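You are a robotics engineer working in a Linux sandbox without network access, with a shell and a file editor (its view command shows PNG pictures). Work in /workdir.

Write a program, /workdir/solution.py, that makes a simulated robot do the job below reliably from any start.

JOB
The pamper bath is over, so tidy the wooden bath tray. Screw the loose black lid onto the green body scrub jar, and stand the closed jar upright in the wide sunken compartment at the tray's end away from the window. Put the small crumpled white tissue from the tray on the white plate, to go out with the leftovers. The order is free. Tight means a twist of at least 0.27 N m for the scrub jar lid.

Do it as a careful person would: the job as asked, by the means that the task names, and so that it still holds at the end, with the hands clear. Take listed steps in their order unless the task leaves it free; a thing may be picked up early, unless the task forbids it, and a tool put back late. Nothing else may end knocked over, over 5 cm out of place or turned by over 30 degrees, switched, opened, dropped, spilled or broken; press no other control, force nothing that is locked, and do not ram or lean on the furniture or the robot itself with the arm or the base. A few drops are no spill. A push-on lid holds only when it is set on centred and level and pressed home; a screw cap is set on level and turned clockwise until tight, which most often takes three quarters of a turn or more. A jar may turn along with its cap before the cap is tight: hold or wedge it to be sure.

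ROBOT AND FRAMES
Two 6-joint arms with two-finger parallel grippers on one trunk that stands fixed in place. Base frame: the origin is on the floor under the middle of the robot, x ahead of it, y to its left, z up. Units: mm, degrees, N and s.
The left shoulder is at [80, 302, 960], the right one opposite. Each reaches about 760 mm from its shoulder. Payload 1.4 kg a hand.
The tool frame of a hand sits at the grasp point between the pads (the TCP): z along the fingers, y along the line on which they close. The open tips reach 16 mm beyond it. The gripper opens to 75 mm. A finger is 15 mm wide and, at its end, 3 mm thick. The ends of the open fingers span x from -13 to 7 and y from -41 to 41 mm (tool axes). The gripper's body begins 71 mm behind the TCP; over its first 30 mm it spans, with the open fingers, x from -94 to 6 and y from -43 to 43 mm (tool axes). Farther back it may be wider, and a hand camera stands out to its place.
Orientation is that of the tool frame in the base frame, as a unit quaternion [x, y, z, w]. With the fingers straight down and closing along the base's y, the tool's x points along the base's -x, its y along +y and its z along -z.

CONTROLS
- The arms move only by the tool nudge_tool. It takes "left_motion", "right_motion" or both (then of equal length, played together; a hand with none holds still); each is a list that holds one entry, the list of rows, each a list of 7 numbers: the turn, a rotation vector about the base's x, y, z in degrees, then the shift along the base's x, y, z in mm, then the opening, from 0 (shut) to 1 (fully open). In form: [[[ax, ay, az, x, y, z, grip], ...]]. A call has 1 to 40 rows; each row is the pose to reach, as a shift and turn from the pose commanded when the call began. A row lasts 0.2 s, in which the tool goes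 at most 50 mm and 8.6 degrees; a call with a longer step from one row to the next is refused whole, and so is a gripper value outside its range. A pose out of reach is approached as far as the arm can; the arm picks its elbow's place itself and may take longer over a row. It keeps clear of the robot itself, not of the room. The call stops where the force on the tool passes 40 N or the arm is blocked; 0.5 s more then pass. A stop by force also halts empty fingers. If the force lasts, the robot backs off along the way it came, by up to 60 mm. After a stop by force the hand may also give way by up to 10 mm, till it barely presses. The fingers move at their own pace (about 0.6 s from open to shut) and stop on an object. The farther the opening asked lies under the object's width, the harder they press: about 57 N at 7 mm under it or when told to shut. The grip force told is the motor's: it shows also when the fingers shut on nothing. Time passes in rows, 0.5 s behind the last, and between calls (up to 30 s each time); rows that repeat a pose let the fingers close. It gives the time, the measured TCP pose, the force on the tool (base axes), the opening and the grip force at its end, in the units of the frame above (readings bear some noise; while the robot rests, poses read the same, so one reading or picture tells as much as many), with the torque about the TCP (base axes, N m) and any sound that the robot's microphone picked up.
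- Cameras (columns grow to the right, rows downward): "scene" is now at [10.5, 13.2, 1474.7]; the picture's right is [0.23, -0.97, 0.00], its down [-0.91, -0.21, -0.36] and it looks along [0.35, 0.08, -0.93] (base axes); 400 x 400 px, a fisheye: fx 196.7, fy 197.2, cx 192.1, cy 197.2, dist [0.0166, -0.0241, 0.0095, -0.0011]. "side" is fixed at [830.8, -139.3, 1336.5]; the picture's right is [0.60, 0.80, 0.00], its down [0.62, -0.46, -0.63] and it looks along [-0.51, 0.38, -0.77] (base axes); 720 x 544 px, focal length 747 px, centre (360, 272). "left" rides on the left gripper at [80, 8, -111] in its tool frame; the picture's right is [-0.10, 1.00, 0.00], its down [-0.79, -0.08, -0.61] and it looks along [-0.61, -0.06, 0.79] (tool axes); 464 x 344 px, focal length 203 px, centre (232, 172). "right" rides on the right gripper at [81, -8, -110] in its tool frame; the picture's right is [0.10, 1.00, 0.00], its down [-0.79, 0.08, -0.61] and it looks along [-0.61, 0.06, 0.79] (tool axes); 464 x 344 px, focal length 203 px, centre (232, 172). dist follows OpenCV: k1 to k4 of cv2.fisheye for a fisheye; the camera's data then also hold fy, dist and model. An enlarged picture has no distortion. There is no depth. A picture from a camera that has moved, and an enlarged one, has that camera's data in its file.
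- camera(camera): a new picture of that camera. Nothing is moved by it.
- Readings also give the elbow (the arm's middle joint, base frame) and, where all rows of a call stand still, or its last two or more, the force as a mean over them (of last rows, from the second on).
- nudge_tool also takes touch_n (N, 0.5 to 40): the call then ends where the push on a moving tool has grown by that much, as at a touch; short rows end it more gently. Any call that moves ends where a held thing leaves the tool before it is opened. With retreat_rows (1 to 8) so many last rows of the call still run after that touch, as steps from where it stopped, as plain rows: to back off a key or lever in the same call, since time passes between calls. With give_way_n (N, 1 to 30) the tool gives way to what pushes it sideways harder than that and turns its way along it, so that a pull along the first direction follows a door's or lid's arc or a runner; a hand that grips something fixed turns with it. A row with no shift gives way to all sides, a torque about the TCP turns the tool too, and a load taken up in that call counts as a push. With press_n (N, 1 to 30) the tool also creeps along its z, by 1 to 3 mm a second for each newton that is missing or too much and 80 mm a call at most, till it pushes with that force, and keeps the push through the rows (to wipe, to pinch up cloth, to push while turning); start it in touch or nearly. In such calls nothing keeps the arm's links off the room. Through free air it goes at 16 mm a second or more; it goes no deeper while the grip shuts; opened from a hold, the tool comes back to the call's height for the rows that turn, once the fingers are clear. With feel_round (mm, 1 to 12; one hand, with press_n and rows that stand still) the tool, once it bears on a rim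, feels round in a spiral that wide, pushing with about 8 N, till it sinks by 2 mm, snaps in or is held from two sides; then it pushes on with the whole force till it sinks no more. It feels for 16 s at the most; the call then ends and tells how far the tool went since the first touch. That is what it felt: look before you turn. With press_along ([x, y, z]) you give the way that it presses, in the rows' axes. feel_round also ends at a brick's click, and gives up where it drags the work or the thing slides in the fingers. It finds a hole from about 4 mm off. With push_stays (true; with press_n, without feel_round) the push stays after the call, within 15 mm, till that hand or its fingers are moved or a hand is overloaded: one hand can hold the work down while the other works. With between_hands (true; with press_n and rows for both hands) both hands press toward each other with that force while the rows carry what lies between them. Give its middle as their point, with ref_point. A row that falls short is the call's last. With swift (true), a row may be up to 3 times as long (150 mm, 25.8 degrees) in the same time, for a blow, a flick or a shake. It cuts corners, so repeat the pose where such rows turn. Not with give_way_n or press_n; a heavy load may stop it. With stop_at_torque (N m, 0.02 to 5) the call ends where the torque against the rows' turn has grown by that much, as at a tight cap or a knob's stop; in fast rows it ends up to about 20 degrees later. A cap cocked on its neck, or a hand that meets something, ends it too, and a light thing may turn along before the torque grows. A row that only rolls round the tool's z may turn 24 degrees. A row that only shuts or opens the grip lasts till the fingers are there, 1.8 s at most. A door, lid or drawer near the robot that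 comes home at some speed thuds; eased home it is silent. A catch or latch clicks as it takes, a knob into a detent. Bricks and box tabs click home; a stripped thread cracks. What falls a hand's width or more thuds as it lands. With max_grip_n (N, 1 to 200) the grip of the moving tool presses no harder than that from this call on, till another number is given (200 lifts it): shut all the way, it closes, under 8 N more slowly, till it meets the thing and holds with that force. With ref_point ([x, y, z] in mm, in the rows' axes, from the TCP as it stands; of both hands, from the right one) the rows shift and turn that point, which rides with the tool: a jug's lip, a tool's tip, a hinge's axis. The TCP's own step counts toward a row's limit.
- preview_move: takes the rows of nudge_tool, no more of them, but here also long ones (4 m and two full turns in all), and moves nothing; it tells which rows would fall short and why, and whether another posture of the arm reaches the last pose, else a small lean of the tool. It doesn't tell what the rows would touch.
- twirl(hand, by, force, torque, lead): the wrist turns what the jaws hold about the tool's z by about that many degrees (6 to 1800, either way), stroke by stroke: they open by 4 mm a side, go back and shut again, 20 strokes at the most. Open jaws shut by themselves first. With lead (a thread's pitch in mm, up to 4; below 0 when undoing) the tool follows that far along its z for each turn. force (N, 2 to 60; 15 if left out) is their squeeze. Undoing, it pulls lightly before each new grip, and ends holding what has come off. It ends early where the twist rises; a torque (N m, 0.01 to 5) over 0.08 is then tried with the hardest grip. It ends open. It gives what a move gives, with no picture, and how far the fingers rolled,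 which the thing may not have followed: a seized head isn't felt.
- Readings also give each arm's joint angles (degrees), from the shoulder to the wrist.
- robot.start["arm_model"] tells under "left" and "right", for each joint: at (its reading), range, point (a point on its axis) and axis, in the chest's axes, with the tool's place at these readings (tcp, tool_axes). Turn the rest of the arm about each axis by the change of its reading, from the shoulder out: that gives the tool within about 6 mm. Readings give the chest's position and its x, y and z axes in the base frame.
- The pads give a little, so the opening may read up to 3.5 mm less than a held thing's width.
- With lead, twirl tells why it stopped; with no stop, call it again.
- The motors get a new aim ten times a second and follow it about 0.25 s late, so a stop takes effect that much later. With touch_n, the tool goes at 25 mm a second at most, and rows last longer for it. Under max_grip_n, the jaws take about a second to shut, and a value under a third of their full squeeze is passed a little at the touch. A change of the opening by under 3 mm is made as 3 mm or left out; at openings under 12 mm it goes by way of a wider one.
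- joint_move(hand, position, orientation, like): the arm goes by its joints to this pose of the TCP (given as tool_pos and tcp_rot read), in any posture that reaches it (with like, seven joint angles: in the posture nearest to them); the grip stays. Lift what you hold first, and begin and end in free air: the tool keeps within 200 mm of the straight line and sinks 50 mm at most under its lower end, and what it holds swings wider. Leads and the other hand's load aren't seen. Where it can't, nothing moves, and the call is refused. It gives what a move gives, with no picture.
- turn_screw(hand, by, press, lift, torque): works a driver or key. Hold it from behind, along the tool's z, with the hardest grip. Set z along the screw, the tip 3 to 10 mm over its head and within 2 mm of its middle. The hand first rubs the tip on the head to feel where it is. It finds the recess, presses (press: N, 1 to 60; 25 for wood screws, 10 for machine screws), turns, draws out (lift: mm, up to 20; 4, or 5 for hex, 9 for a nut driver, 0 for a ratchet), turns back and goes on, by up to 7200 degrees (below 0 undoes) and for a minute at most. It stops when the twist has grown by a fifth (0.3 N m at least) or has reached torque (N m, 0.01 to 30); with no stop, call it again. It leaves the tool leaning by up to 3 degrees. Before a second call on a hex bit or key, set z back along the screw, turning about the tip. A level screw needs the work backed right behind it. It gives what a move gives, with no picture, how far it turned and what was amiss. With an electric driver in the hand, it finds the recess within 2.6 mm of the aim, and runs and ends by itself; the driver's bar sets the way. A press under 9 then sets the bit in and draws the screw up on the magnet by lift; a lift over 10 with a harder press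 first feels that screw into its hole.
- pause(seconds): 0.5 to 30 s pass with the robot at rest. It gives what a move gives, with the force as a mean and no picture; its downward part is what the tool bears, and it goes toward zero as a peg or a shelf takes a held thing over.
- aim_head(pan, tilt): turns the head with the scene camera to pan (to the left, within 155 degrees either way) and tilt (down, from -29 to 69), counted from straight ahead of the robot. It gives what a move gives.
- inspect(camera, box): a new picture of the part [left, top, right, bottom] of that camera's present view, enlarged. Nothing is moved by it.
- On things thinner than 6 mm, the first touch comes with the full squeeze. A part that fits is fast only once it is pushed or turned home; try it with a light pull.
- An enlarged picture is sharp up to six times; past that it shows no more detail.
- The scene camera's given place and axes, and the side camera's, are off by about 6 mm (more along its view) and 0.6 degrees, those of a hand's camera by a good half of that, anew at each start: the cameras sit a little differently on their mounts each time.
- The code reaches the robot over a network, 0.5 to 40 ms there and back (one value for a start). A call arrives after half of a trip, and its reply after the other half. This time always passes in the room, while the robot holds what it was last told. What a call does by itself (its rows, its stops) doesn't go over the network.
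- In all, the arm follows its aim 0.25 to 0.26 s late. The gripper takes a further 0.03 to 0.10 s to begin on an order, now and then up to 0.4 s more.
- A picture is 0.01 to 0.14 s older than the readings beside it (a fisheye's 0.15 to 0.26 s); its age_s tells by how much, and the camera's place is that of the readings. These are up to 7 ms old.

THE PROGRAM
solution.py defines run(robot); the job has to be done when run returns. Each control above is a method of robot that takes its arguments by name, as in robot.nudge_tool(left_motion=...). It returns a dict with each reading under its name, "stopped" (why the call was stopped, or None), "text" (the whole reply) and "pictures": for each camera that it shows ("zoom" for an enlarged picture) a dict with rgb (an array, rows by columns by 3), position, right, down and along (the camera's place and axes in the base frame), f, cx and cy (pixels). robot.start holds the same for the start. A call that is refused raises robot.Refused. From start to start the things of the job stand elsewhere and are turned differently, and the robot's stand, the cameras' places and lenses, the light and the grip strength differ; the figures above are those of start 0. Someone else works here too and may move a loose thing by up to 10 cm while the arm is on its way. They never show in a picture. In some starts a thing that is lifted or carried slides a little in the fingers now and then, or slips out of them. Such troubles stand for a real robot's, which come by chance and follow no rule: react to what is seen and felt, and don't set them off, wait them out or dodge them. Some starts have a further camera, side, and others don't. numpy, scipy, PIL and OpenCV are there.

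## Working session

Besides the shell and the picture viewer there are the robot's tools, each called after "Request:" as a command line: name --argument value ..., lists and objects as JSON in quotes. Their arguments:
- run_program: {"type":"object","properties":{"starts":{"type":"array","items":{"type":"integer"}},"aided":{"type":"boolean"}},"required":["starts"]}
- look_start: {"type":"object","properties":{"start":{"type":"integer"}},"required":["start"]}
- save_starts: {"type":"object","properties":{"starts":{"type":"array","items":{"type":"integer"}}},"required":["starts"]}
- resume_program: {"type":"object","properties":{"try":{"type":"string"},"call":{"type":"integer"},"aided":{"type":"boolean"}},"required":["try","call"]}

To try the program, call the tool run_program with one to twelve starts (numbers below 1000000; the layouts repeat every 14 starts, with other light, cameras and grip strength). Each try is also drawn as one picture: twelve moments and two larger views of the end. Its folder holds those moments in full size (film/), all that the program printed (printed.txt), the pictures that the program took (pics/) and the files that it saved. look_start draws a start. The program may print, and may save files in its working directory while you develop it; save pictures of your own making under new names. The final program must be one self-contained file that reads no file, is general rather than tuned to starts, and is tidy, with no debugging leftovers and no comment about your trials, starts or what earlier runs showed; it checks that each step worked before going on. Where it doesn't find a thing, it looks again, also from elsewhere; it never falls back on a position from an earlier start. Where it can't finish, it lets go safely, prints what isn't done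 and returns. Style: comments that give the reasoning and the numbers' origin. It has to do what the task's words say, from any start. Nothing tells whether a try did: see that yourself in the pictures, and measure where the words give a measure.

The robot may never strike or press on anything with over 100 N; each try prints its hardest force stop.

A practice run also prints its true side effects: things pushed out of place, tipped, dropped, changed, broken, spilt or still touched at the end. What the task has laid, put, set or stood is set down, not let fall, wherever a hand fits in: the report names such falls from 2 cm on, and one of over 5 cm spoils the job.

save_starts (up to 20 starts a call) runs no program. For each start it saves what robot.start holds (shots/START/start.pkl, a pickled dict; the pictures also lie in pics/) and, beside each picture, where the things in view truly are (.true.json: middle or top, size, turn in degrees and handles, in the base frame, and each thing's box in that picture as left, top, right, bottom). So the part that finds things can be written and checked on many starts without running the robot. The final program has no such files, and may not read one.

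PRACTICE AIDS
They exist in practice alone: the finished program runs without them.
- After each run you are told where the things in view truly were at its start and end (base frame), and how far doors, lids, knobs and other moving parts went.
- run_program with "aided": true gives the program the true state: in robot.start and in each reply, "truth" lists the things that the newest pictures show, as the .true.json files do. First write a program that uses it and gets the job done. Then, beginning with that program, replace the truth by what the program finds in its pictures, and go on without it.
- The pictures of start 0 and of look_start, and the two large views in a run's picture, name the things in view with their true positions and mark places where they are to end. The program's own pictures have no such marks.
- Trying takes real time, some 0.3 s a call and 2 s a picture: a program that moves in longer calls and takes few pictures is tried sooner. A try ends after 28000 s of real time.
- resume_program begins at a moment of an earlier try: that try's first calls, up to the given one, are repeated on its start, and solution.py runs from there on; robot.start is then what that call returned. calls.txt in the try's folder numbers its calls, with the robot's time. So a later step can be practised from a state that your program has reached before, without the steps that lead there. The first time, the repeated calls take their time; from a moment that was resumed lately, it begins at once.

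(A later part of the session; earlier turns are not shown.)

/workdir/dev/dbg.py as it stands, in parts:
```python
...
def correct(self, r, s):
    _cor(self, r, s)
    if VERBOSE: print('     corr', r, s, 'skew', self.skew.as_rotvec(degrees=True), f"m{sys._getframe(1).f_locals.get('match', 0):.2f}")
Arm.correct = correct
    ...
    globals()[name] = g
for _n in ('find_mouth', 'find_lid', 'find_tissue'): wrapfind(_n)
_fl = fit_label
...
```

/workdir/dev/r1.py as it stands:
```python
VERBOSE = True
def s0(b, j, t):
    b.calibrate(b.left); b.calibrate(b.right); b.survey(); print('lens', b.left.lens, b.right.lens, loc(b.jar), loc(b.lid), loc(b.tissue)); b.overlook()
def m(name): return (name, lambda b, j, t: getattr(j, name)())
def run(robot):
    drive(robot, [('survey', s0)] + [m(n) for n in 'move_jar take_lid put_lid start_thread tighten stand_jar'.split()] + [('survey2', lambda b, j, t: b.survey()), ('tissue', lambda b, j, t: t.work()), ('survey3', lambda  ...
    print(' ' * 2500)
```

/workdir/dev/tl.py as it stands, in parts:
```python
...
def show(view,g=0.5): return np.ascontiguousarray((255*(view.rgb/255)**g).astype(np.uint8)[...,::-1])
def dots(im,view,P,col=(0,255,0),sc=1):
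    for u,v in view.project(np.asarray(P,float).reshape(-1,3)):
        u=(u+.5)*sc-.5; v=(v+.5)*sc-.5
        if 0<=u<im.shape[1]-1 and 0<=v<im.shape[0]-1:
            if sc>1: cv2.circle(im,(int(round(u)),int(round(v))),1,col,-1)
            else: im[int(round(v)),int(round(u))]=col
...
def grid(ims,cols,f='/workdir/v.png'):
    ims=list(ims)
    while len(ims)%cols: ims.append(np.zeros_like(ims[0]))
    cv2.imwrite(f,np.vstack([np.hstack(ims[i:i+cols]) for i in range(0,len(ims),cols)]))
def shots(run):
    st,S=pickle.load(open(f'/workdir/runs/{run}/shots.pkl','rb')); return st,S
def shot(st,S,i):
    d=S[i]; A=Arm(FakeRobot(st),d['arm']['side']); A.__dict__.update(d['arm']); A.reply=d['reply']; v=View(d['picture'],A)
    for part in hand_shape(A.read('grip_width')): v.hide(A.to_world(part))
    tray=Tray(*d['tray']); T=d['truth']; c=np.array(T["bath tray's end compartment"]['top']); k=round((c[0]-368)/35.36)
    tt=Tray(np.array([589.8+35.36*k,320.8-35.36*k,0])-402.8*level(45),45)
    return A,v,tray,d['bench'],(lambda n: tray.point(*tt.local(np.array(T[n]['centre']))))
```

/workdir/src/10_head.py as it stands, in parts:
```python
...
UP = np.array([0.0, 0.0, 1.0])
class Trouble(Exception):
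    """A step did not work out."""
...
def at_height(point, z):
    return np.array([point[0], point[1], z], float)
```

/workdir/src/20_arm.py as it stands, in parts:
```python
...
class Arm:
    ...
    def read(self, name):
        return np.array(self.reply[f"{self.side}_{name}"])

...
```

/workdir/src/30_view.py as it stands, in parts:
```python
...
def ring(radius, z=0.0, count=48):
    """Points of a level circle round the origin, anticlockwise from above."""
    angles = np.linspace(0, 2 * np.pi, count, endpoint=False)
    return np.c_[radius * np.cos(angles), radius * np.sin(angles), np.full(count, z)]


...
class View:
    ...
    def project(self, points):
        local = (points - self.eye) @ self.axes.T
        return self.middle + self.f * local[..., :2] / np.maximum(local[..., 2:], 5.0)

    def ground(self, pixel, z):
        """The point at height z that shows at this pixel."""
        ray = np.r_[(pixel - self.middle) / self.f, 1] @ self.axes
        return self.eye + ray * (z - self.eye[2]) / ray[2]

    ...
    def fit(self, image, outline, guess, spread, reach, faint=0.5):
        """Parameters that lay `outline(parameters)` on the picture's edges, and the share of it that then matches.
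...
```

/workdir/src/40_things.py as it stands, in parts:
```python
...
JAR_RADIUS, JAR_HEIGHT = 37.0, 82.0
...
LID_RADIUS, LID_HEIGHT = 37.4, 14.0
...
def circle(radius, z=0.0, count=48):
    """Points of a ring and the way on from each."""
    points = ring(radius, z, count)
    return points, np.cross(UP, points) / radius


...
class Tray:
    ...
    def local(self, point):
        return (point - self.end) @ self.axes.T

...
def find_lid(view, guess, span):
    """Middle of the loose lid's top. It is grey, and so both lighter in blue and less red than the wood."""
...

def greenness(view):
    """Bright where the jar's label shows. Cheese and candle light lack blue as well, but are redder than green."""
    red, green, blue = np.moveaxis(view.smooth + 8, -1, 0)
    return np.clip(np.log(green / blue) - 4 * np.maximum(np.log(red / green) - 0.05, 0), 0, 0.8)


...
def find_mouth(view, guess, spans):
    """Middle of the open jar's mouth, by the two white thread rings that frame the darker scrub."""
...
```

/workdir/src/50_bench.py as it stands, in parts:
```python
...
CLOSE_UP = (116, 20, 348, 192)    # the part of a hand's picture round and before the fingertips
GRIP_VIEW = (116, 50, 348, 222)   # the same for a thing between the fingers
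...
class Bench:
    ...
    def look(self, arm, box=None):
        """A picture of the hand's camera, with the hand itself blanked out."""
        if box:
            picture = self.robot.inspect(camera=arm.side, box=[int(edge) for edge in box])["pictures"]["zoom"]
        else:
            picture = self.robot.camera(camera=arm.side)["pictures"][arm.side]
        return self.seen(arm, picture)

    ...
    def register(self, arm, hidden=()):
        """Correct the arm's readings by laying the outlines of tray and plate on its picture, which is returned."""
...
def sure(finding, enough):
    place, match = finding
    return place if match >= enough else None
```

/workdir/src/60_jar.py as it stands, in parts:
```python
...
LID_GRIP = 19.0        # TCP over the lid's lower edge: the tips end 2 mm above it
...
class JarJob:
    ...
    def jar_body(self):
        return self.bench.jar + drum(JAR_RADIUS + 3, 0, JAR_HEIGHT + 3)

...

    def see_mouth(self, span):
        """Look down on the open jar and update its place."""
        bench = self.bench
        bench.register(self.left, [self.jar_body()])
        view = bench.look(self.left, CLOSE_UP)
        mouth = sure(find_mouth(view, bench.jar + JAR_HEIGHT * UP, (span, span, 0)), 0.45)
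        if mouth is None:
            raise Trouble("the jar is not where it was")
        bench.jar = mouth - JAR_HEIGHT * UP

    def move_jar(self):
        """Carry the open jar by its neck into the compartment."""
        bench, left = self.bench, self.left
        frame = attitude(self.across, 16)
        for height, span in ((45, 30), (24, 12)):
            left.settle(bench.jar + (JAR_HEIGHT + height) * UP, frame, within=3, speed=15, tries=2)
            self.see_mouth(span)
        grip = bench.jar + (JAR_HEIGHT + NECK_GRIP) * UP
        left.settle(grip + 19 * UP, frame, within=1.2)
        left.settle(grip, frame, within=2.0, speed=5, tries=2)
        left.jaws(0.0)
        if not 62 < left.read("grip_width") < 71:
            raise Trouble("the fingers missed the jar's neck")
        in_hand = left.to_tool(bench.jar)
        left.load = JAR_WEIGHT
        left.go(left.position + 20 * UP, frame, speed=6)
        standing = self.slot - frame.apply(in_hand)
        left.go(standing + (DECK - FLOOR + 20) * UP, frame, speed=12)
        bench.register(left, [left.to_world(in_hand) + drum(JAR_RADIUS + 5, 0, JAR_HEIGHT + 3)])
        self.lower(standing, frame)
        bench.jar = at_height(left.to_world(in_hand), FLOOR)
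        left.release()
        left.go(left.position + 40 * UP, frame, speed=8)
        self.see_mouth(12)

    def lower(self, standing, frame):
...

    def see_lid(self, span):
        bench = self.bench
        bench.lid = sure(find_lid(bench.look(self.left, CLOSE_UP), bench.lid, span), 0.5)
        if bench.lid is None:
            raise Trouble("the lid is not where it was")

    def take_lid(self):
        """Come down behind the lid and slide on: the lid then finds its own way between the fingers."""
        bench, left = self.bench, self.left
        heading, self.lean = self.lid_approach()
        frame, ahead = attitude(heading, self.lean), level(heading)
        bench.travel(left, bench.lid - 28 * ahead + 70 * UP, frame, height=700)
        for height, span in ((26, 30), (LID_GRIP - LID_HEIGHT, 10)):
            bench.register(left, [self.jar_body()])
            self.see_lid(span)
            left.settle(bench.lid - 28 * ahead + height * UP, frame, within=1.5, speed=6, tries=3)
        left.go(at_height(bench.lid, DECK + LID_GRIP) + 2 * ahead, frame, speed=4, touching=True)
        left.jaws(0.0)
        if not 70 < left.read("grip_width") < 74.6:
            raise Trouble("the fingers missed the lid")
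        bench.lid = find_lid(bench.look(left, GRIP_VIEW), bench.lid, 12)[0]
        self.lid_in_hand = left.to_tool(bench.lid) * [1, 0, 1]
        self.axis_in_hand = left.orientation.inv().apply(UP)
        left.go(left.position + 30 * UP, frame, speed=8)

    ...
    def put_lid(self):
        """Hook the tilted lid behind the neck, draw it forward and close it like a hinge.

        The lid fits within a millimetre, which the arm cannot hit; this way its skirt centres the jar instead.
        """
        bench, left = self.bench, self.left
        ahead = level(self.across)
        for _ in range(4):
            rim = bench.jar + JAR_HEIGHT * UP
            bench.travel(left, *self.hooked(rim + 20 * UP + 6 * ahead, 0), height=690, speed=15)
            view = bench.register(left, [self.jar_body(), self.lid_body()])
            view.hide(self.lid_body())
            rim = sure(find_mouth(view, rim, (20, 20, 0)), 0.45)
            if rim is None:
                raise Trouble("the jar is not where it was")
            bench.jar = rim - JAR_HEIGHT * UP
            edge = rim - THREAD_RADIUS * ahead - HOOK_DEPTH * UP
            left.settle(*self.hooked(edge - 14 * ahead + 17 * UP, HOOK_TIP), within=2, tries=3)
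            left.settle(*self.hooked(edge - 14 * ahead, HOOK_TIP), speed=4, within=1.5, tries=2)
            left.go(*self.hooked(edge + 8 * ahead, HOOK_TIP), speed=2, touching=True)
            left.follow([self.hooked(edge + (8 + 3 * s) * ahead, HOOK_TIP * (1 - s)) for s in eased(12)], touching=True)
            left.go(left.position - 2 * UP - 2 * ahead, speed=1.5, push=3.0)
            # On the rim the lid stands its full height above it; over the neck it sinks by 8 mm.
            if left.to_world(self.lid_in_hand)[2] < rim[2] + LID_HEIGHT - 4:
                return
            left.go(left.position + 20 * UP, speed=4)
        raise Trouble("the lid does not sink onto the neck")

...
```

View /workdir/v.png

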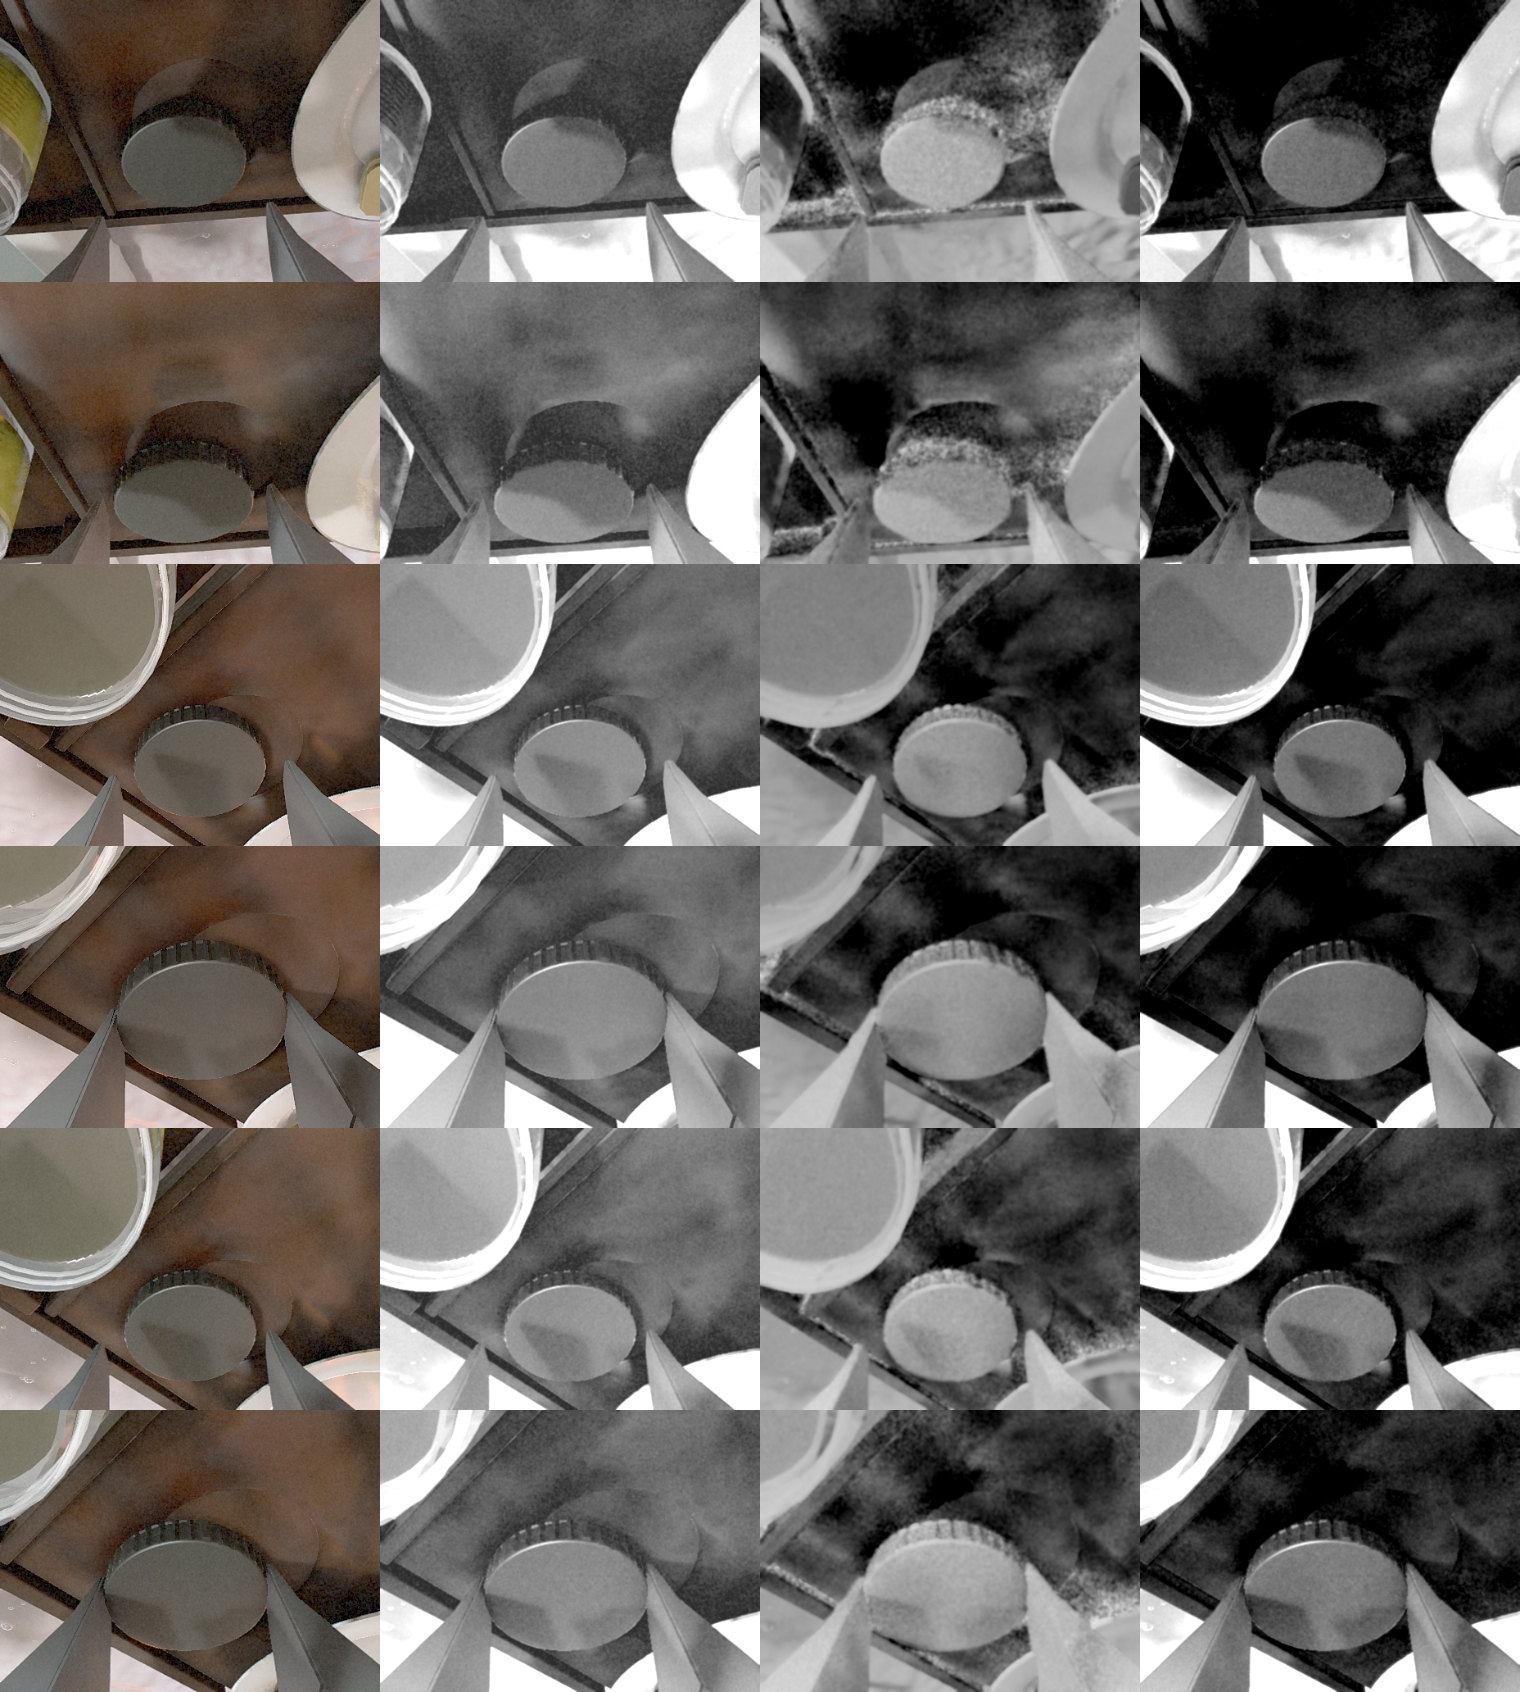

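```bash
cd /workdir/dev && cat > u5.py <<'E'
from tl import *
def fit_lid(view, guess, span):
    rough = find_lid(view, guess, span)[0]
    points, ahead = circle(LID_RADIUS, count=64)
    change, match = view.fit(view.blue, lambda change: (rough + change + points, ahead), np.zeros(3), np.array([5,5,4.0]), 8, faint=0.4)
    return rough+change, match
ims=[]
for run,idx in (('034_start0',(9,11)),('026_start3',(11,13,14)),('026_start0',(11,13,14))):
  st,S=shots(run)
  for i in idx:
    A,v,tray,b,tru=shot(st,S,i); t=tru('scrub jar lid')+7*UP
    f,m=fit_lid(v,t,20); g=v.ground(v.project(f),602); print(run,i,tray.local(t),tray.local(f),round(m,2),tray.local(g))
    im=show(v); dots(im,v,f+ring(LID_RADIUS),(0,0,255)); ims.append(cv2.resize(im,(464,344)))
grid(ims,4)
for run,idx in (('034_start0',(2,4,7)),('026_start3',(2,4,9,15)),('026_start0',(2,4,9,15))):
  st,S=shots(run)
  for i in idx:
    A,v,tray,b,tru=shot(st,S,i); t=tru('body scrub jar')+41*UP
    f,m=find_mouth(v,t,(12,12,0)); f2,m2=find_mouth(v,t,(12,12,6)); print(run,i,tray.local(t),tray.local(f),round(m,2),tray.local(f2),round(m2,2))
E
python3 u5.py
```

```text
034_start0 9 [ 50.2 198.7 602. ] [ 46.2 198.8 603.5] 0.84 [ 47.8 198.6 602. ]
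034_start0 11 [ 50.2 198.7 602. ] [ 43.9 197.2 604.7] 0.77 [ 47.7 196.9 602. ]
026_start3 11 [ 49.7 198.7 602. ] [ 49.5 199.8 601.8] 0.97 [ 49.4 199.7 602. ]
026_start3 13 [ 49.7 198.7 602. ] [ 49.4 200.2 601.8] 0.92 [ 49.3 200.  602. ]
026_start3 14 [ 53.2 202.3 602. ] [ 51.8 205.5 602. ] 1.0 [ 51.8 205.5 602. ]
026_start0 11 [ 50.2 198.7 602. ] [ 49.  199.4 602.7] 1.0 [ 49.4 199.9 602. ]
026_start0 13 [ 50.2 198.7 602. ] [ 49.  199.3 602.3] 0.88 [ 49.2 199.5 602. ]
026_start0 14 [ 55.2 205.1 602. ] [ 53.7 205.8 602.4] 0.98 [ 54.  206.1 602. ]
034_start0 2 [-59.4 192.4 670. ] [-60.3 192.5 670. ] 0.69 [-61.  192.5 671. ] 0.7
034_start0 4 [-59.4 192.4 670. ] [-60.5 192.4 670. ] 0.75 [-61.2 192.4 670.8] 0.76
034_start0 7 [  4.2  90.5 652. ] [  1.6  88.2 652. ] 0.76 [  0.5  88.2 653.2] 0.77
026_start3 2 [-40.8 193.1 670. ] [-42.2 193.8 670. ] 0.67 [-43.3 193.8 671.8] 0.7
026_start3 4 [-40.8 193.1 670. ] [-42.2 193.8 670. ] 0.73 [-43.3 193.8 671.5] 0.75
026_start3 9 [ 19.3  89.1 652. ] [ 17.7  88.2 652. ] 0.75 [ 16.5  88.4 654. ] 0.77
026_start3 15 [ 19.3  89.1 652. ] [ 18.6  89.8 652. ] 0.65 [ 18.6  89.8 651.8] 0.65
026_start0 2 [-59.4 192.4 670. ] [-60.1 192.7 670. ] 0.74 [-61.2 193.1 672. ] 0.76
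026_start0 4 [-59.4 192.4 670. ] [-60.3 192.5 670. ] 0.77 [-61.5 192.7 671.8] 0.79
026_start0 9 [ 17.7  89.8 652. ] [ 16.3  88.1 652. ] 0.74 [ 15.   88.2 654.2] 0.77
026_start0 15 [ 17.7  89.8 652. ] [ 18.6  88.2 652. ] 0.64 [ 18.6  87.9 652.8] 0.64
```

View /workdir/v.png

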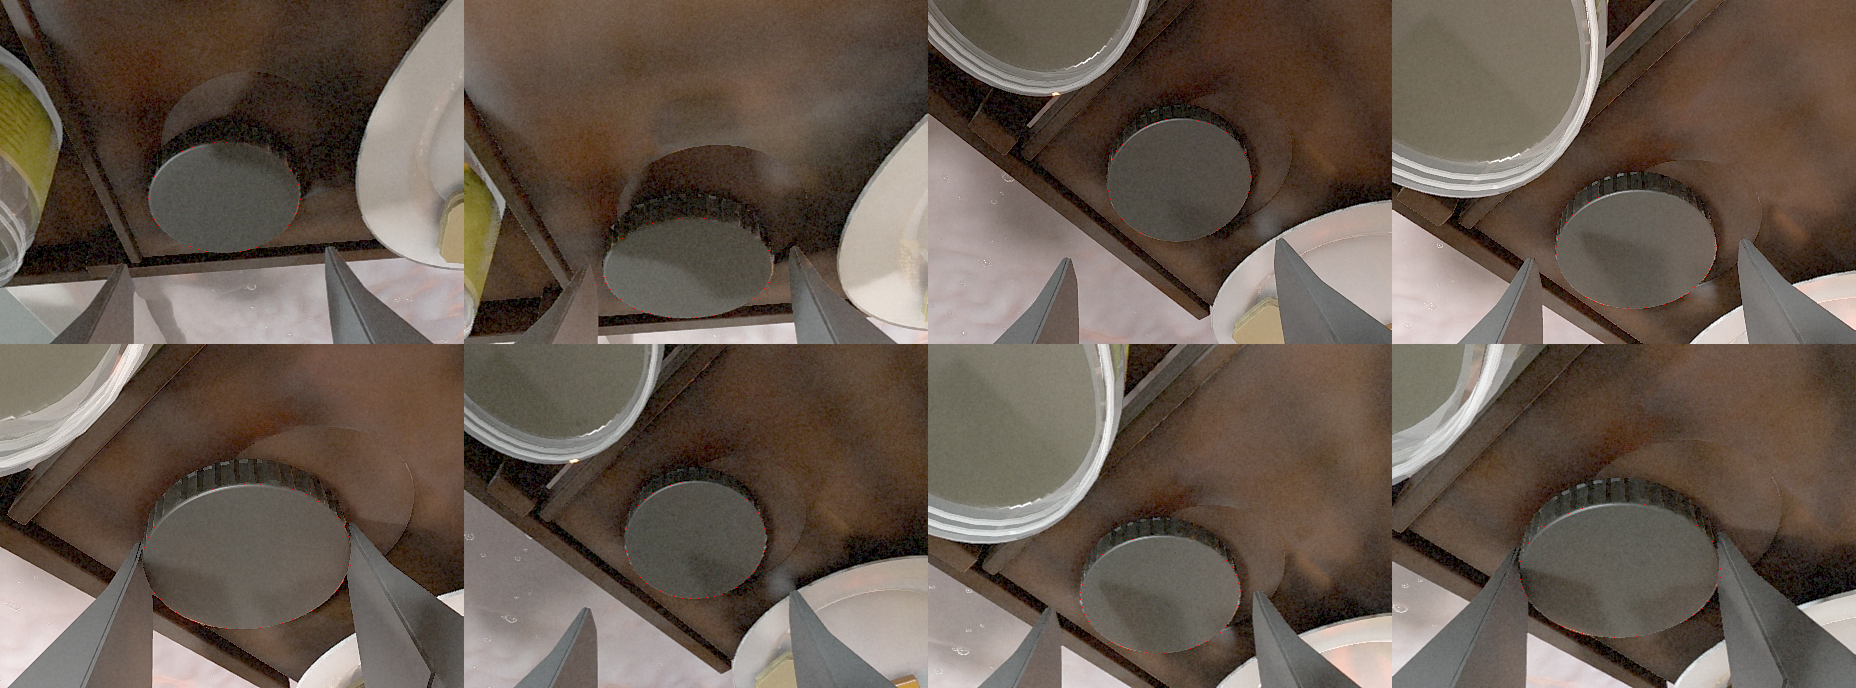

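```bash
cd /workdir && python3 - <<'E'
p='/workdir/src/40_things.py'; s=open(p).read()
s=s.replace('''def greenness(view):''','''def fit_lid(view, guess, span):
    """The same from close by, where the size of its top also tells its height."""
    rough = find_lid(view, guess, span)[0]
    points, ahead = circle(LID_RADIUS, count=64)
    change, match = view.fit(view.blue, lambda shift: (rough + shift + points, ahead), np.zeros(3), np.full(3, 5.0), 8)
    return rough + change, match


def greenness(view):''')
open(p,'w').write(s)
p='/workdir/src/60_jar.py'; s=open(p).read()
a=s.index("    def see_mouth"); b=s.index("    def move_jar")
s=s[:a]+'''    def level_with(self, seen, height):
        """A thing seen at another height than its known one shows the hand's own error; returns its place."""
        self.left.correct(np.zeros(3), (height - seen[2]) * UP)
        return at_height(seen, height)

    def see_mouth(self, view, span):
        """Update the open jar's place from a look down on it."""
        bench = self.bench
        rim = bench.jar + JAR_HEIGHT * UP
        seen = sure(find_mouth(view, rim, (span, span, 4)), 0.45)
        if seen is None:
            raise Trouble("the jar is not where it was")
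        bench.jar = self.level_with(seen, rim[2]) - JAR_HEIGHT * UP

'''+s[b:]
s=s.replace('''            self.see_mouth(span)
''','''            bench.register(left, [self.jar_body()])
            self.see_mouth(bench.look(left, CLOSE_UP), span)
''')
s=s.replace("        self.see_mouth(12)\n","        self.see_mouth(bench.look(left, CLOSE_UP), 12)\n")
a=s.index("    def see_lid"); b=s.index("    def take_lid")
s=s[:a]+'''    def see_lid(self, box, span):
        bench = self.bench
        seen = sure(fit_lid(bench.look(self.left, box), bench.lid, span), 0.55)
        if seen is None:
            raise Trouble("the lid is not where it was")
        bench.lid = self.level_with(seen, bench.lid[2])

'''+s[b:]
s=s.replace('''        for height, span in ((26, 30), (LID_GRIP - LID_HEIGHT, 10)):
            bench.register(left, [self.jar_body()])
            self.see_lid(span)
''','''        bench.register(left, [self.jar_body()])
        for height, span in ((26, 30), (LID_GRIP - LID_HEIGHT, 12)):
            self.see_lid(CLOSE_UP, span)
''')
s=s.replace("        bench.lid = find_lid(bench.look(left, GRIP_VIEW), bench.lid, 12)[0]\n","        self.see_lid(GRIP_VIEW, 12)\n")
s=s.replace('''            rim = sure(find_mouth(view, rim, (20, 20, 0)), 0.45)
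            if rim is None:
                raise Trouble("the jar is not where it was")
            bench.jar = rim - JAR_HEIGHT * UP
''','''            self.see_mouth(view, 20)
            bench.look(left, GRIP_VIEW)
            rim = bench.jar + JAR_HEIGHT * UP
''')
open(p,'w').write(s)
p='/workdir/dev/dbg.py'; s=open(p).read()
s=s.replace("('find_mouth', 'find_lid', 'find_tissue')","('find_mouth', 'fit_lid', 'find_tissue')")
s=s.replace("    if VERBOSE: print('     corr'","    if VERBOSE and np.any(r): print('     corr'")
open(p,'w').write(s)
E
./build r1
```

```text
1224 solution.py
```

Request:
run_program --starts '[0]' --aided true

```text
start 0: the program ran to its end; ended at 55 s after 39 calls; force stops 0; side effects: scrub jar/cap is still touched; picture: runs/035_start0/film.png
truly, at the start (base frame, mm): body scrub jar middle [399.0, 214.0, 629.0], turned -152.0 degrees; bath tray's end compartment top [368.0, 99.0, 570.0], turned -45.0 degrees; crumpled tissue middle [594.0, 436.0, 604.0], turned -15.0 degrees; snack plate middle [573.0, 273.0, 598.0], turned -45.0 degrees; scrub jar lid middle [481.0, 141.0, 595.0], turned -45.0 degrees; crumpled wrapper middle [560.0, 399.0, 599.0], turned -35.0 degrees; orange slice middle [651.0, 404.0, 733.0], turned -52.0 degrees; wine glass middle [662.0, 416.0, 697.0], turned -45.0 degrees; lime slice middle [662.0, 416.0, 721.0], turned -50.0 degrees; cheese slice middle [606.0, 235.0, 606.0], turned -33.0 degrees; chocolate bar middle [621.0, 306.0, 604.0], turned -56.0 degrees; cheese slice middle [605.0, 236.0, 602.0], turned -38.0 degrees; bath tray middle [590.0, 321.0, 580.0], turned -45.0 degrees
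truly, at the end (base frame, mm): body scrub jar middle [370.0, 98.0, 611.0], turned -153.0 degrees; bath tray's end compartment top [368.0, 99.0, 570.0], turned -45.0 degrees; crumpled tissue middle [594.0, 436.0, 604.0], turned -15.0 degrees; snack plate middle [573.0, 273.0, 598.0], turned -45.0 degrees; scrub jar lid middle [490.0, 135.0, 595.0], turned -44.0 degrees; cheese slice middle [605.0, 236.0, 602.0], turned -38.0 degrees; cheese slice middle [606.0, 235.0, 606.0], turned -33.0 degrees; chocolate bar middle [621.0, 306.0, 604.0], turned -56.0 degrees; bath tray middle [590.0, 321.0, 580.0], turned -45.0 degrees; crumpled wrapper middle [560.0, 399.0, 599.0], turned -35.0 degrees; make-up cloth middle [779.0, 233.0, 647.0], its own corners [[742.0, 191.0, 594.0], [825.0, 272.0, 603.0], [813.0, 270.0, 591.0], [727.0, 193.0, 597.0]], 12% lying open; wire book rest middle [781.0, 269.0, 667.0], turned to -0.0 degrees (shut 0.0, open 35.0); orange slice middle [651.0, 404.0, 733.0], turned -52.0 degrees; lime slice middle [662.0, 416.0, 721.0], turned -50.0 degrees; wine glass middle [662.0, 416.0, 697.0], turned -45.0 degrees; soap bar middle [752.0, 397.0, 610.0], turned -48.0 degrees
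truly, parts that move: wire book rest turns from 0 (shut) to 35 (open) degrees: -0 at the start, -0 to -0 on the way, -0 at the end
```

```bash
cd /workdir && grep -v '^ *$' runs/035_start0/printed.txt | cut -c1-420 | tail -n +14
```

```text
  [5] move_jar L [  0.7  88.8 694.6] h-45 w67.0 F[-2.9  3.7 -1.2] Tz-0.08 | jar [  3.5  87.  649. ] t1 y-152 lid [ 50.2 198.7 595. ] t0 y-45
     corr [-0.8 -0.8  0.6] [-3.1 -2.5 -0.1] skew [ 0.3 -3.7  1.6] m0.92
  [6] move_jar L [  3.7  88.3 697.2] h-45 w75.0 F[ 2.8 -1.7 -2.5] Tz0.03 | jar [  2.1  89.8 611. ] t0 y-153 lid [ 50.2 198.7 595. ] t0 y-45
     find_mouth [ -2.2  88.1 653.2] 0.77
== move_jar call 27 t39.8 L [  3.7  88.3 695.9] h-45 w75.0 F[ 2.8 -1.7 -2.5] Tz0.03 | jar [  2.1  89.8 611. ] t0 y-153 lid [ 50.2 198.7 595. ] t0 y-45
  [7] take_lid L [ 21.3 197.6 671.9] h-45 w75.0 F[-3.2 -0.1  2.1] Tz0.04 | jar [  2.1  89.8 611. ] t0 y-153 lid [ 50.2 198.7 595. ] t0 y-45
     corr [-0.1  0.4 -0.5] [1.4 1.1 0.6] skew [ 0.1 -3.3  1.2] m0.88
  [8] see_lid L [ 21.5 199.4 672.5] h-45 w75.0 F[-3.2 -0.1  2.1] Tz0.04 | jar [  2.1  89.8 611. ] t0 y-153 lid [ 50.2 198.7 595. ] t0 y-45
     fit_lid [ 46.9 199.2 603. ] 0.81
  [9] see_lid L [ 18.7 199.1 628. ] h-45 w75.0 F[-3.1  1.2  2.1] Tz-0.03 | jar [  2.1  89.8 611. ] t0 y-153 lid [ 50.2 198.7 595. ] t0 y-45
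     fit_lid [ 46.3 198.2 602. ] 0.78
  [10] see_lid L [ 49.2 199.5 607.3] h-45 w73.6 F[-2.8  1.   2.7] Tz-0.05 | jar [  2.1  89.8 611. ] t0 y-153 lid [ 60.8 200.9 595. ] t0 y-44
     fit_lid [ 56.6 200.  601.8] 0.48
Traceback (most recent call last):
  File "solution.py", line 1211, in drive
    step(BENCH, *jobs)
    ~~~~^^^^^^^^^^^^^^
  File "solution.py", line 1221, in <lambda>
    def m(name): return (name, lambda b, j, t: getattr(j, name)())
                                               ~~~~~~~~~~~~~~~~^^
  File "solution.py", line 914, in take_lid
    self.see_lid(GRIP_VIEW, 12)
    ~~~~~~~~~~~~^^^^^^^^^^^^^^^
  File "solution.py", line 897, in see_lid
    raise Trouble("the lid is not where it was")
<run_path>.Trouble: the lid is not where it was
L [ 49.2 199.5 607.3] h-45 w73.6 F[-2.8  1.   2.7] Tz-0.05 R [ 270.6 -210.8  850.3] h20 w75.0 F[ 2.6  1.7 -0.9] Tz-0.04
jar [  2.1  89.8 611. ] t0 y-153 lid [ 60.8 200.9 595. ] t0 y-44
```

```bash
cd /workdir; wc -l src/*.py dev/*.py; cat build; cat src/10_head.py src/20_arm.py
```

```text
    35 src/10_head.py
   211 src/20_arm.py
   126 src/30_view.py
   236 src/40_things.py
   162 src/50_bench.py
   290 src/60_jar.py
    72 src/70_tissue.py
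    48 dev/a2.py
    13 dev/a5.py
    62 dev/an.py
    52 dev/arm2.py
    85 dev/dbg.py
    12 dev/e1.py
    15 dev/e10.py
    21 dev/e11.py
    14 dev/e12.py
     9 dev/e13.py
     6 dev/e14.py
     7 dev/e15.py
    21 dev/e16.py
    18 dev/e17.py
    34 dev/e18.py
    14 dev/e2.py
     7 dev/e3.py
    17 dev/e4.py
    20 dev/e5.py
    21 dev/e6.py
    14 dev/e7.py
     8 dev/e8.py
    28 dev/e9.py
    79 dev/lib.py
     7 dev/r1.py
    64 dev/r2.py
    64 dev/r3.py
    28 dev/r4.py
    19 dev/shape.py
     7 dev/sv.py
    10 dev/t1.py
     8 dev/t10.py
    13 dev/t11.py
    44 dev/t2.py
    12 dev/t3.py
    26 dev/t4.py
    13 dev/t5.py
    55 dev/t6.py
    17 dev/t7.py
    24 dev/t8.py
    61 dev/t9.py
    33 dev/tl.py
    21 dev/u1.py
    22 dev/u2.py
     9 dev/u3.py
    21 dev/u4.py
    19 dev/u5.py
    11 dev/v1.py
    12 dev/v2.py
  2377 total
#!/bin/bash
# ./build -> final program; ./build rN -> development run with dev/dbg.py + dev/rN.py
cd /workdir
if [ -z "$1" ]; then cat src/*.py > solution.py; else cat src/*.py dev/dbg.py dev/$1.py > solution.py; fi
python3 -m py_compile solution.py && wc -l solution.py
"""Tidy the bath tray: close the scrub jar, stand it in the end compartment, put the tissue on the plate."""
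import cv2
import numpy as np
from scipy.optimize import least_squares
from scipy.spatial.transform import Rotation

UP = np.array([0.0, 0.0, 1.0])


class Trouble(Exception):
    """A step did not work out."""


def level(heading):
    """Horizontal unit vector at this azimuth."""
    return np.array([np.cos(np.radians(heading)), np.sin(np.radians(heading)), 0.0])


def azimuth(vector):
    return np.degrees(np.arctan2(vector[1], vector[0]))


def turn(vector):
    """Rotation by a rotation vector in degrees."""
    return Rotation.from_rotvec(vector, degrees=True)


def attitude(heading, lean):
    """Tool orientation with its camera facing `heading` and the fingers swung `lean` from straight down that way."""
    return turn(heading * UP) * turn([0, 180 - lean, 0])


def at_height(point, z):
    return np.array([point[0], point[1], z], float)


# ---------------------------------------------------------------- arms

JOINTS = [0, 1, 3, 4, 5, 6]                       # the model's third joint is fixed
STIFFNESS = np.radians([80, 80, 80, 10, 10, 10])  # N m per degree that a joint lies off its command
PLAY = np.array([0.18, 0.75, 0.27, 0.25, 0.3, 0.3])  # degrees by which friction makes a moving joint trail
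WRIST_TO_TCP = np.array([45.0, 0.0, 200.0])       # in tool axes; an error of angle swings the TCP on this lever


class Chain:
    """Kinematics of one arm, from the robot's own model."""

    def __init__(self, model, chest):
        self.at = np.array(model["at"])[JOINTS]
        self.limits = np.array(model["range"])[JOINTS]
        self.points = np.array(model["point"])[JOINTS] + chest
        axes = np.array(model["axis"])[JOINTS]
        self.axes = axes / np.linalg.norm(axes, axis=1)[:, None]
        self.tcp = np.array(model["tcp"]) + chest
        self.tool = Rotation.from_matrix(np.array(model["tool_axes"]).T)

    def forward(self, joints):
        """Tool position, orientation and Jacobian (per radian, in metres)."""
        rot, shift, points, axes = np.eye(3), np.zeros(3), [], []
        for point, axis, angle in zip(self.points, self.axes, np.radians(joints - self.at)):
            points.append(rot @ point + shift)
            axes.append(rot @ axis)
            step = cv2.Rodrigues(axis * angle)[0]
            shift = shift + rot @ (point - step @ point)
            rot = rot @ step
        tcp = rot @ self.tcp + shift
        jacobian = np.hstack([np.cross(axes, tcp - np.array(points)) / 1000, axes]).T
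        return tcp, Rotation.from_matrix(rot) * self.tool, jacobian

    def inverse(self, position, orientation, near):
        """The joints closest to `near` that reach the pose, or None."""
        joints = np.array(near, float)
        for _ in range(50):
            tcp, rot, jacobian = self.forward(joints)
            error = np.r_[(position - tcp) / 1000, (orientation * rot.inv()).as_rotvec()]
            if np.linalg.norm(error) < 1e-5:
                return joints
            step = np.linalg.solve(jacobian.T @ jacobian + 1e-6 * np.eye(6), jacobian.T @ error)
            joints += np.clip(np.degrees(step), -12, 12)
        return None

    def margin(self, joints):
        """Degrees left to the nearest joint limit."""
        if joints is None:
            return -np.inf
        return min((joints - self.limits[:, 0]).min(), (self.limits[:, 1] - joints).min())


def eased(steps):
    """Fractions of a way, at most 1 / steps apart, that start and end softly: the arm overshoots a sudden stop."""
    count = int(np.ceil(steps)) + 3
    speed = np.minimum(1, np.minimum(np.arange(count) + 0.5, count - np.arange(count) - 0.5) / 3)
    return np.cumsum(speed) / speed.sum()


class Arm:
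    """One arm, steered in true coordinates.

    Its readings are off by some millimetres and degrees, which the hand's camera measures (`skew`, `offset`).
    Its joints trail their command by friction and load, so the command is led by just that much.
    """

    def __init__(self, robot, side):
        self.robot, self.side, self.reply = robot, side, robot.start
        self.chain = Chain(robot.start["arm_model"][side], np.array(robot.start["chest position"]))
        self.skew, self.offset = Rotation.identity(), np.zeros(3)
        self.lens = self.to_tool(robot.start["pictures"][side]["position"])
        self.opening = 1.0
        self.command = self.joints()
        self.bias = np.zeros(6)       # steady lag of the joints
        self.load = 0.0               # weight that the hand carries
        self.push = np.zeros(3)       # force that the tool is made to exert

    def read(self, name):
        return np.array(self.reply[f"{self.side}_{name}"])

    @property
    def position(self):
        return self.read("tool_pos") + self.misreading(self.orientation)

    @property
    def orientation(self):
        return self.skew * Rotation.from_quat(self.read("tcp_rot"))

    @property
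    def heading(self):
        return azimuth(self.orientation.apply([0, 1, 0])) - 90

    def misreading(self, orientation):
        return self.offset + orientation.apply(WRIST_TO_TCP) - (self.skew.inv() * orientation).apply(WRIST_TO_TCP)

    def correct(self, rotation, shift):
        """Take note that the tool is truly turned and shifted by this much more than was thought."""
        position = self.position + shift
        self.skew = turn(rotation) * self.skew
        self.offset = self.offset + position - self.position

    def to_world(self, point):
        return self.position + self.orientation.apply(point)

    def to_tool(self, point):
        return self.orientation.inv().apply(point - self.position)

    def joints(self):
        # The pose is read more finely than the joint angles are.
        angles = self.read("joint angles")[JOINTS]
        exact = self.chain.inverse(self.read("tool_pos"), Rotation.from_quat(self.read("tcp_rot")), angles)
        return angles if exact is None else exact

    def solve(self, position, orientation, near=None):
        near = self.joints() if near is None else near
        return self.chain.inverse(position - self.misreading(orientation), self.skew.inv() * orientation, near)

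    def bend(self, joints, force):
        """Degrees by which the joints give way when the tool exerts this force."""
        return self.chain.forward(joints)[2][:3].T @ force / STIFFNESS

    def send(self, commands, **options):
        """Play joint commands as rows; a stop leaves the command where the force reading says it is."""
        for first in range(0, len(commands), 40):
            origin, frame, _ = self.chain.forward(self.command)
            rows = []
            for joints in commands[first:first + 40]:
                position, orientation, _ = self.chain.forward(joints)
                rotation = (orientation * frame.inv()).as_rotvec(degrees=True)
                rows.append([float(x) for x in (*rotation, *(position - origin), self.opening)])
            self.reply = self.robot.nudge_tool(**{f"{self.side}_motion": [rows]}, **options)
            self.command = joints
            if self.reply["stopped"]:
                now = self.joints()
                wrench = np.r_[self.read("ft_force"), self.read("ft_torque")]
                self.command = now - self.chain.forward(now)[2].T @ wrench / STIFFNESS
                self.bias, self.push = np.zeros(6), np.zeros(3)
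                raise Trouble(f"the {self.side} arm was stopped: {self.reply['stopped']}")

    def follow(self, poses, push=0.0, touching=False):
        """Pass through the poses, one a row, while the downward push fades over to `push` newtons."""
        joints = self.joints()
        lag = self.command - joints - self.bias - self.bend(joints, self.push)
        play = np.clip(lag, -PLAY, PLAY)
        excess, commands, travel = lag - play, [], np.zeros(6)
        for i, (position, orientation) in enumerate(poses):
            ahead = self.solve(position, orientation, joints)
            if self.chain.margin(ahead) < 0.5 or np.abs(ahead - joints).max() > 25:
                raise Trouble(f"the {self.side} arm does not reach {position.round()}")
            step, joints = ahead - joints, ahead
            # The lead swings over quickly when a joint reverses; `travel` is its way since then.
            play = np.clip(play + 8 * step, -PLAY, PLAY)
            travel = np.where(step * travel < 0, 0, travel) + step
            share = min(1.0, (i + 1) / min(len(poses), 5))
            force = self.push + ((self.load - push) * UP - self.push) * share
            commands.append(joints + self.bias + play + excess * (1 - share) + self.bend(joints, force))
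        self.push = (self.load - push) * UP
        self.send(commands + commands[-1:])
        if not push and not touching:
            # Only joints that were really sliding tell their steady lag; the others may just be stuck.
            miss = joints - self.joints()
            self.bias = np.clip(self.bias + miss * np.where(np.abs(travel) > 0.3, 0.6, 0.3), -2.5, 2.5)

    def go(self, position, orientation=None, speed=30.0, **options):
        """Go straight to a pose, at up to `speed` mm a row."""
        start, frame = self.position, self.orientation
        way = np.asarray(position) - start
        swing = np.zeros(3) if orientation is None else (orientation * frame.inv()).as_rotvec(degrees=True)
        steps = max(np.linalg.norm(way) / speed, np.linalg.norm(swing) / 6.5)
        self.follow([(start + way * s, turn(swing * s) * frame) for s in eased(steps)], **options)

    def sweep(self, pivot, axis, degrees, pace=6.0, **options):
        """Turn the tool about the axis through `pivot`, by `pace` degrees a row."""
        arm, frame = self.position - pivot, self.orientation
        swings = [turn(degrees * share * axis) for share in eased(abs(degrees) / pace)]
        self.follow([(pivot + swing.apply(arm), swing * frame) for swing in swings], **options)

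    def sweep_room(self, pivot, axis, way):
        """How far the joints let the tool turn about that axis; `way` is 1 for anticlockwise, -1 for clockwise."""
        joints, arm, frame = self.joints(), self.position - pivot, self.orientation
        for degrees in range(0, 360, 3):
            swing = turn(way * (degrees + 3) * axis)
            joints = self.solve(pivot + swing.apply(arm), swing * frame, joints)
            if self.chain.margin(joints) < 2.5:
                break
        return degrees

    def twist(self, pivot, axis):
        """Torque on the tool about the axis through `pivot`."""
        return (self.read("ft_torque") + np.cross(self.position - pivot, self.read("ft_force")) / 1000) @ axis

    def settle(self, position, orientation=None, within=1.5, speed=8.0, tries=4):
        """Go to a pose in free air and correct until the reading agrees; returns what error is left."""
        orientation = self.orientation if orientation is None else orientation
        for _ in range(tries):
            self.go(position, orientation, speed)
            if np.linalg.norm(self.position - position) < within:
                break
        return np.linalg.norm(self.position - position)

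    def jaws(self, opening, **options):
        self.opening = opening
        self.send([self.command] * 2, **options)

    def release(self):
        """Open the hand without its jumping up as the weight leaves it."""
        self.load = 0.0
        self.go(self.position, touching=True)
        self.jaws(1.0)
```

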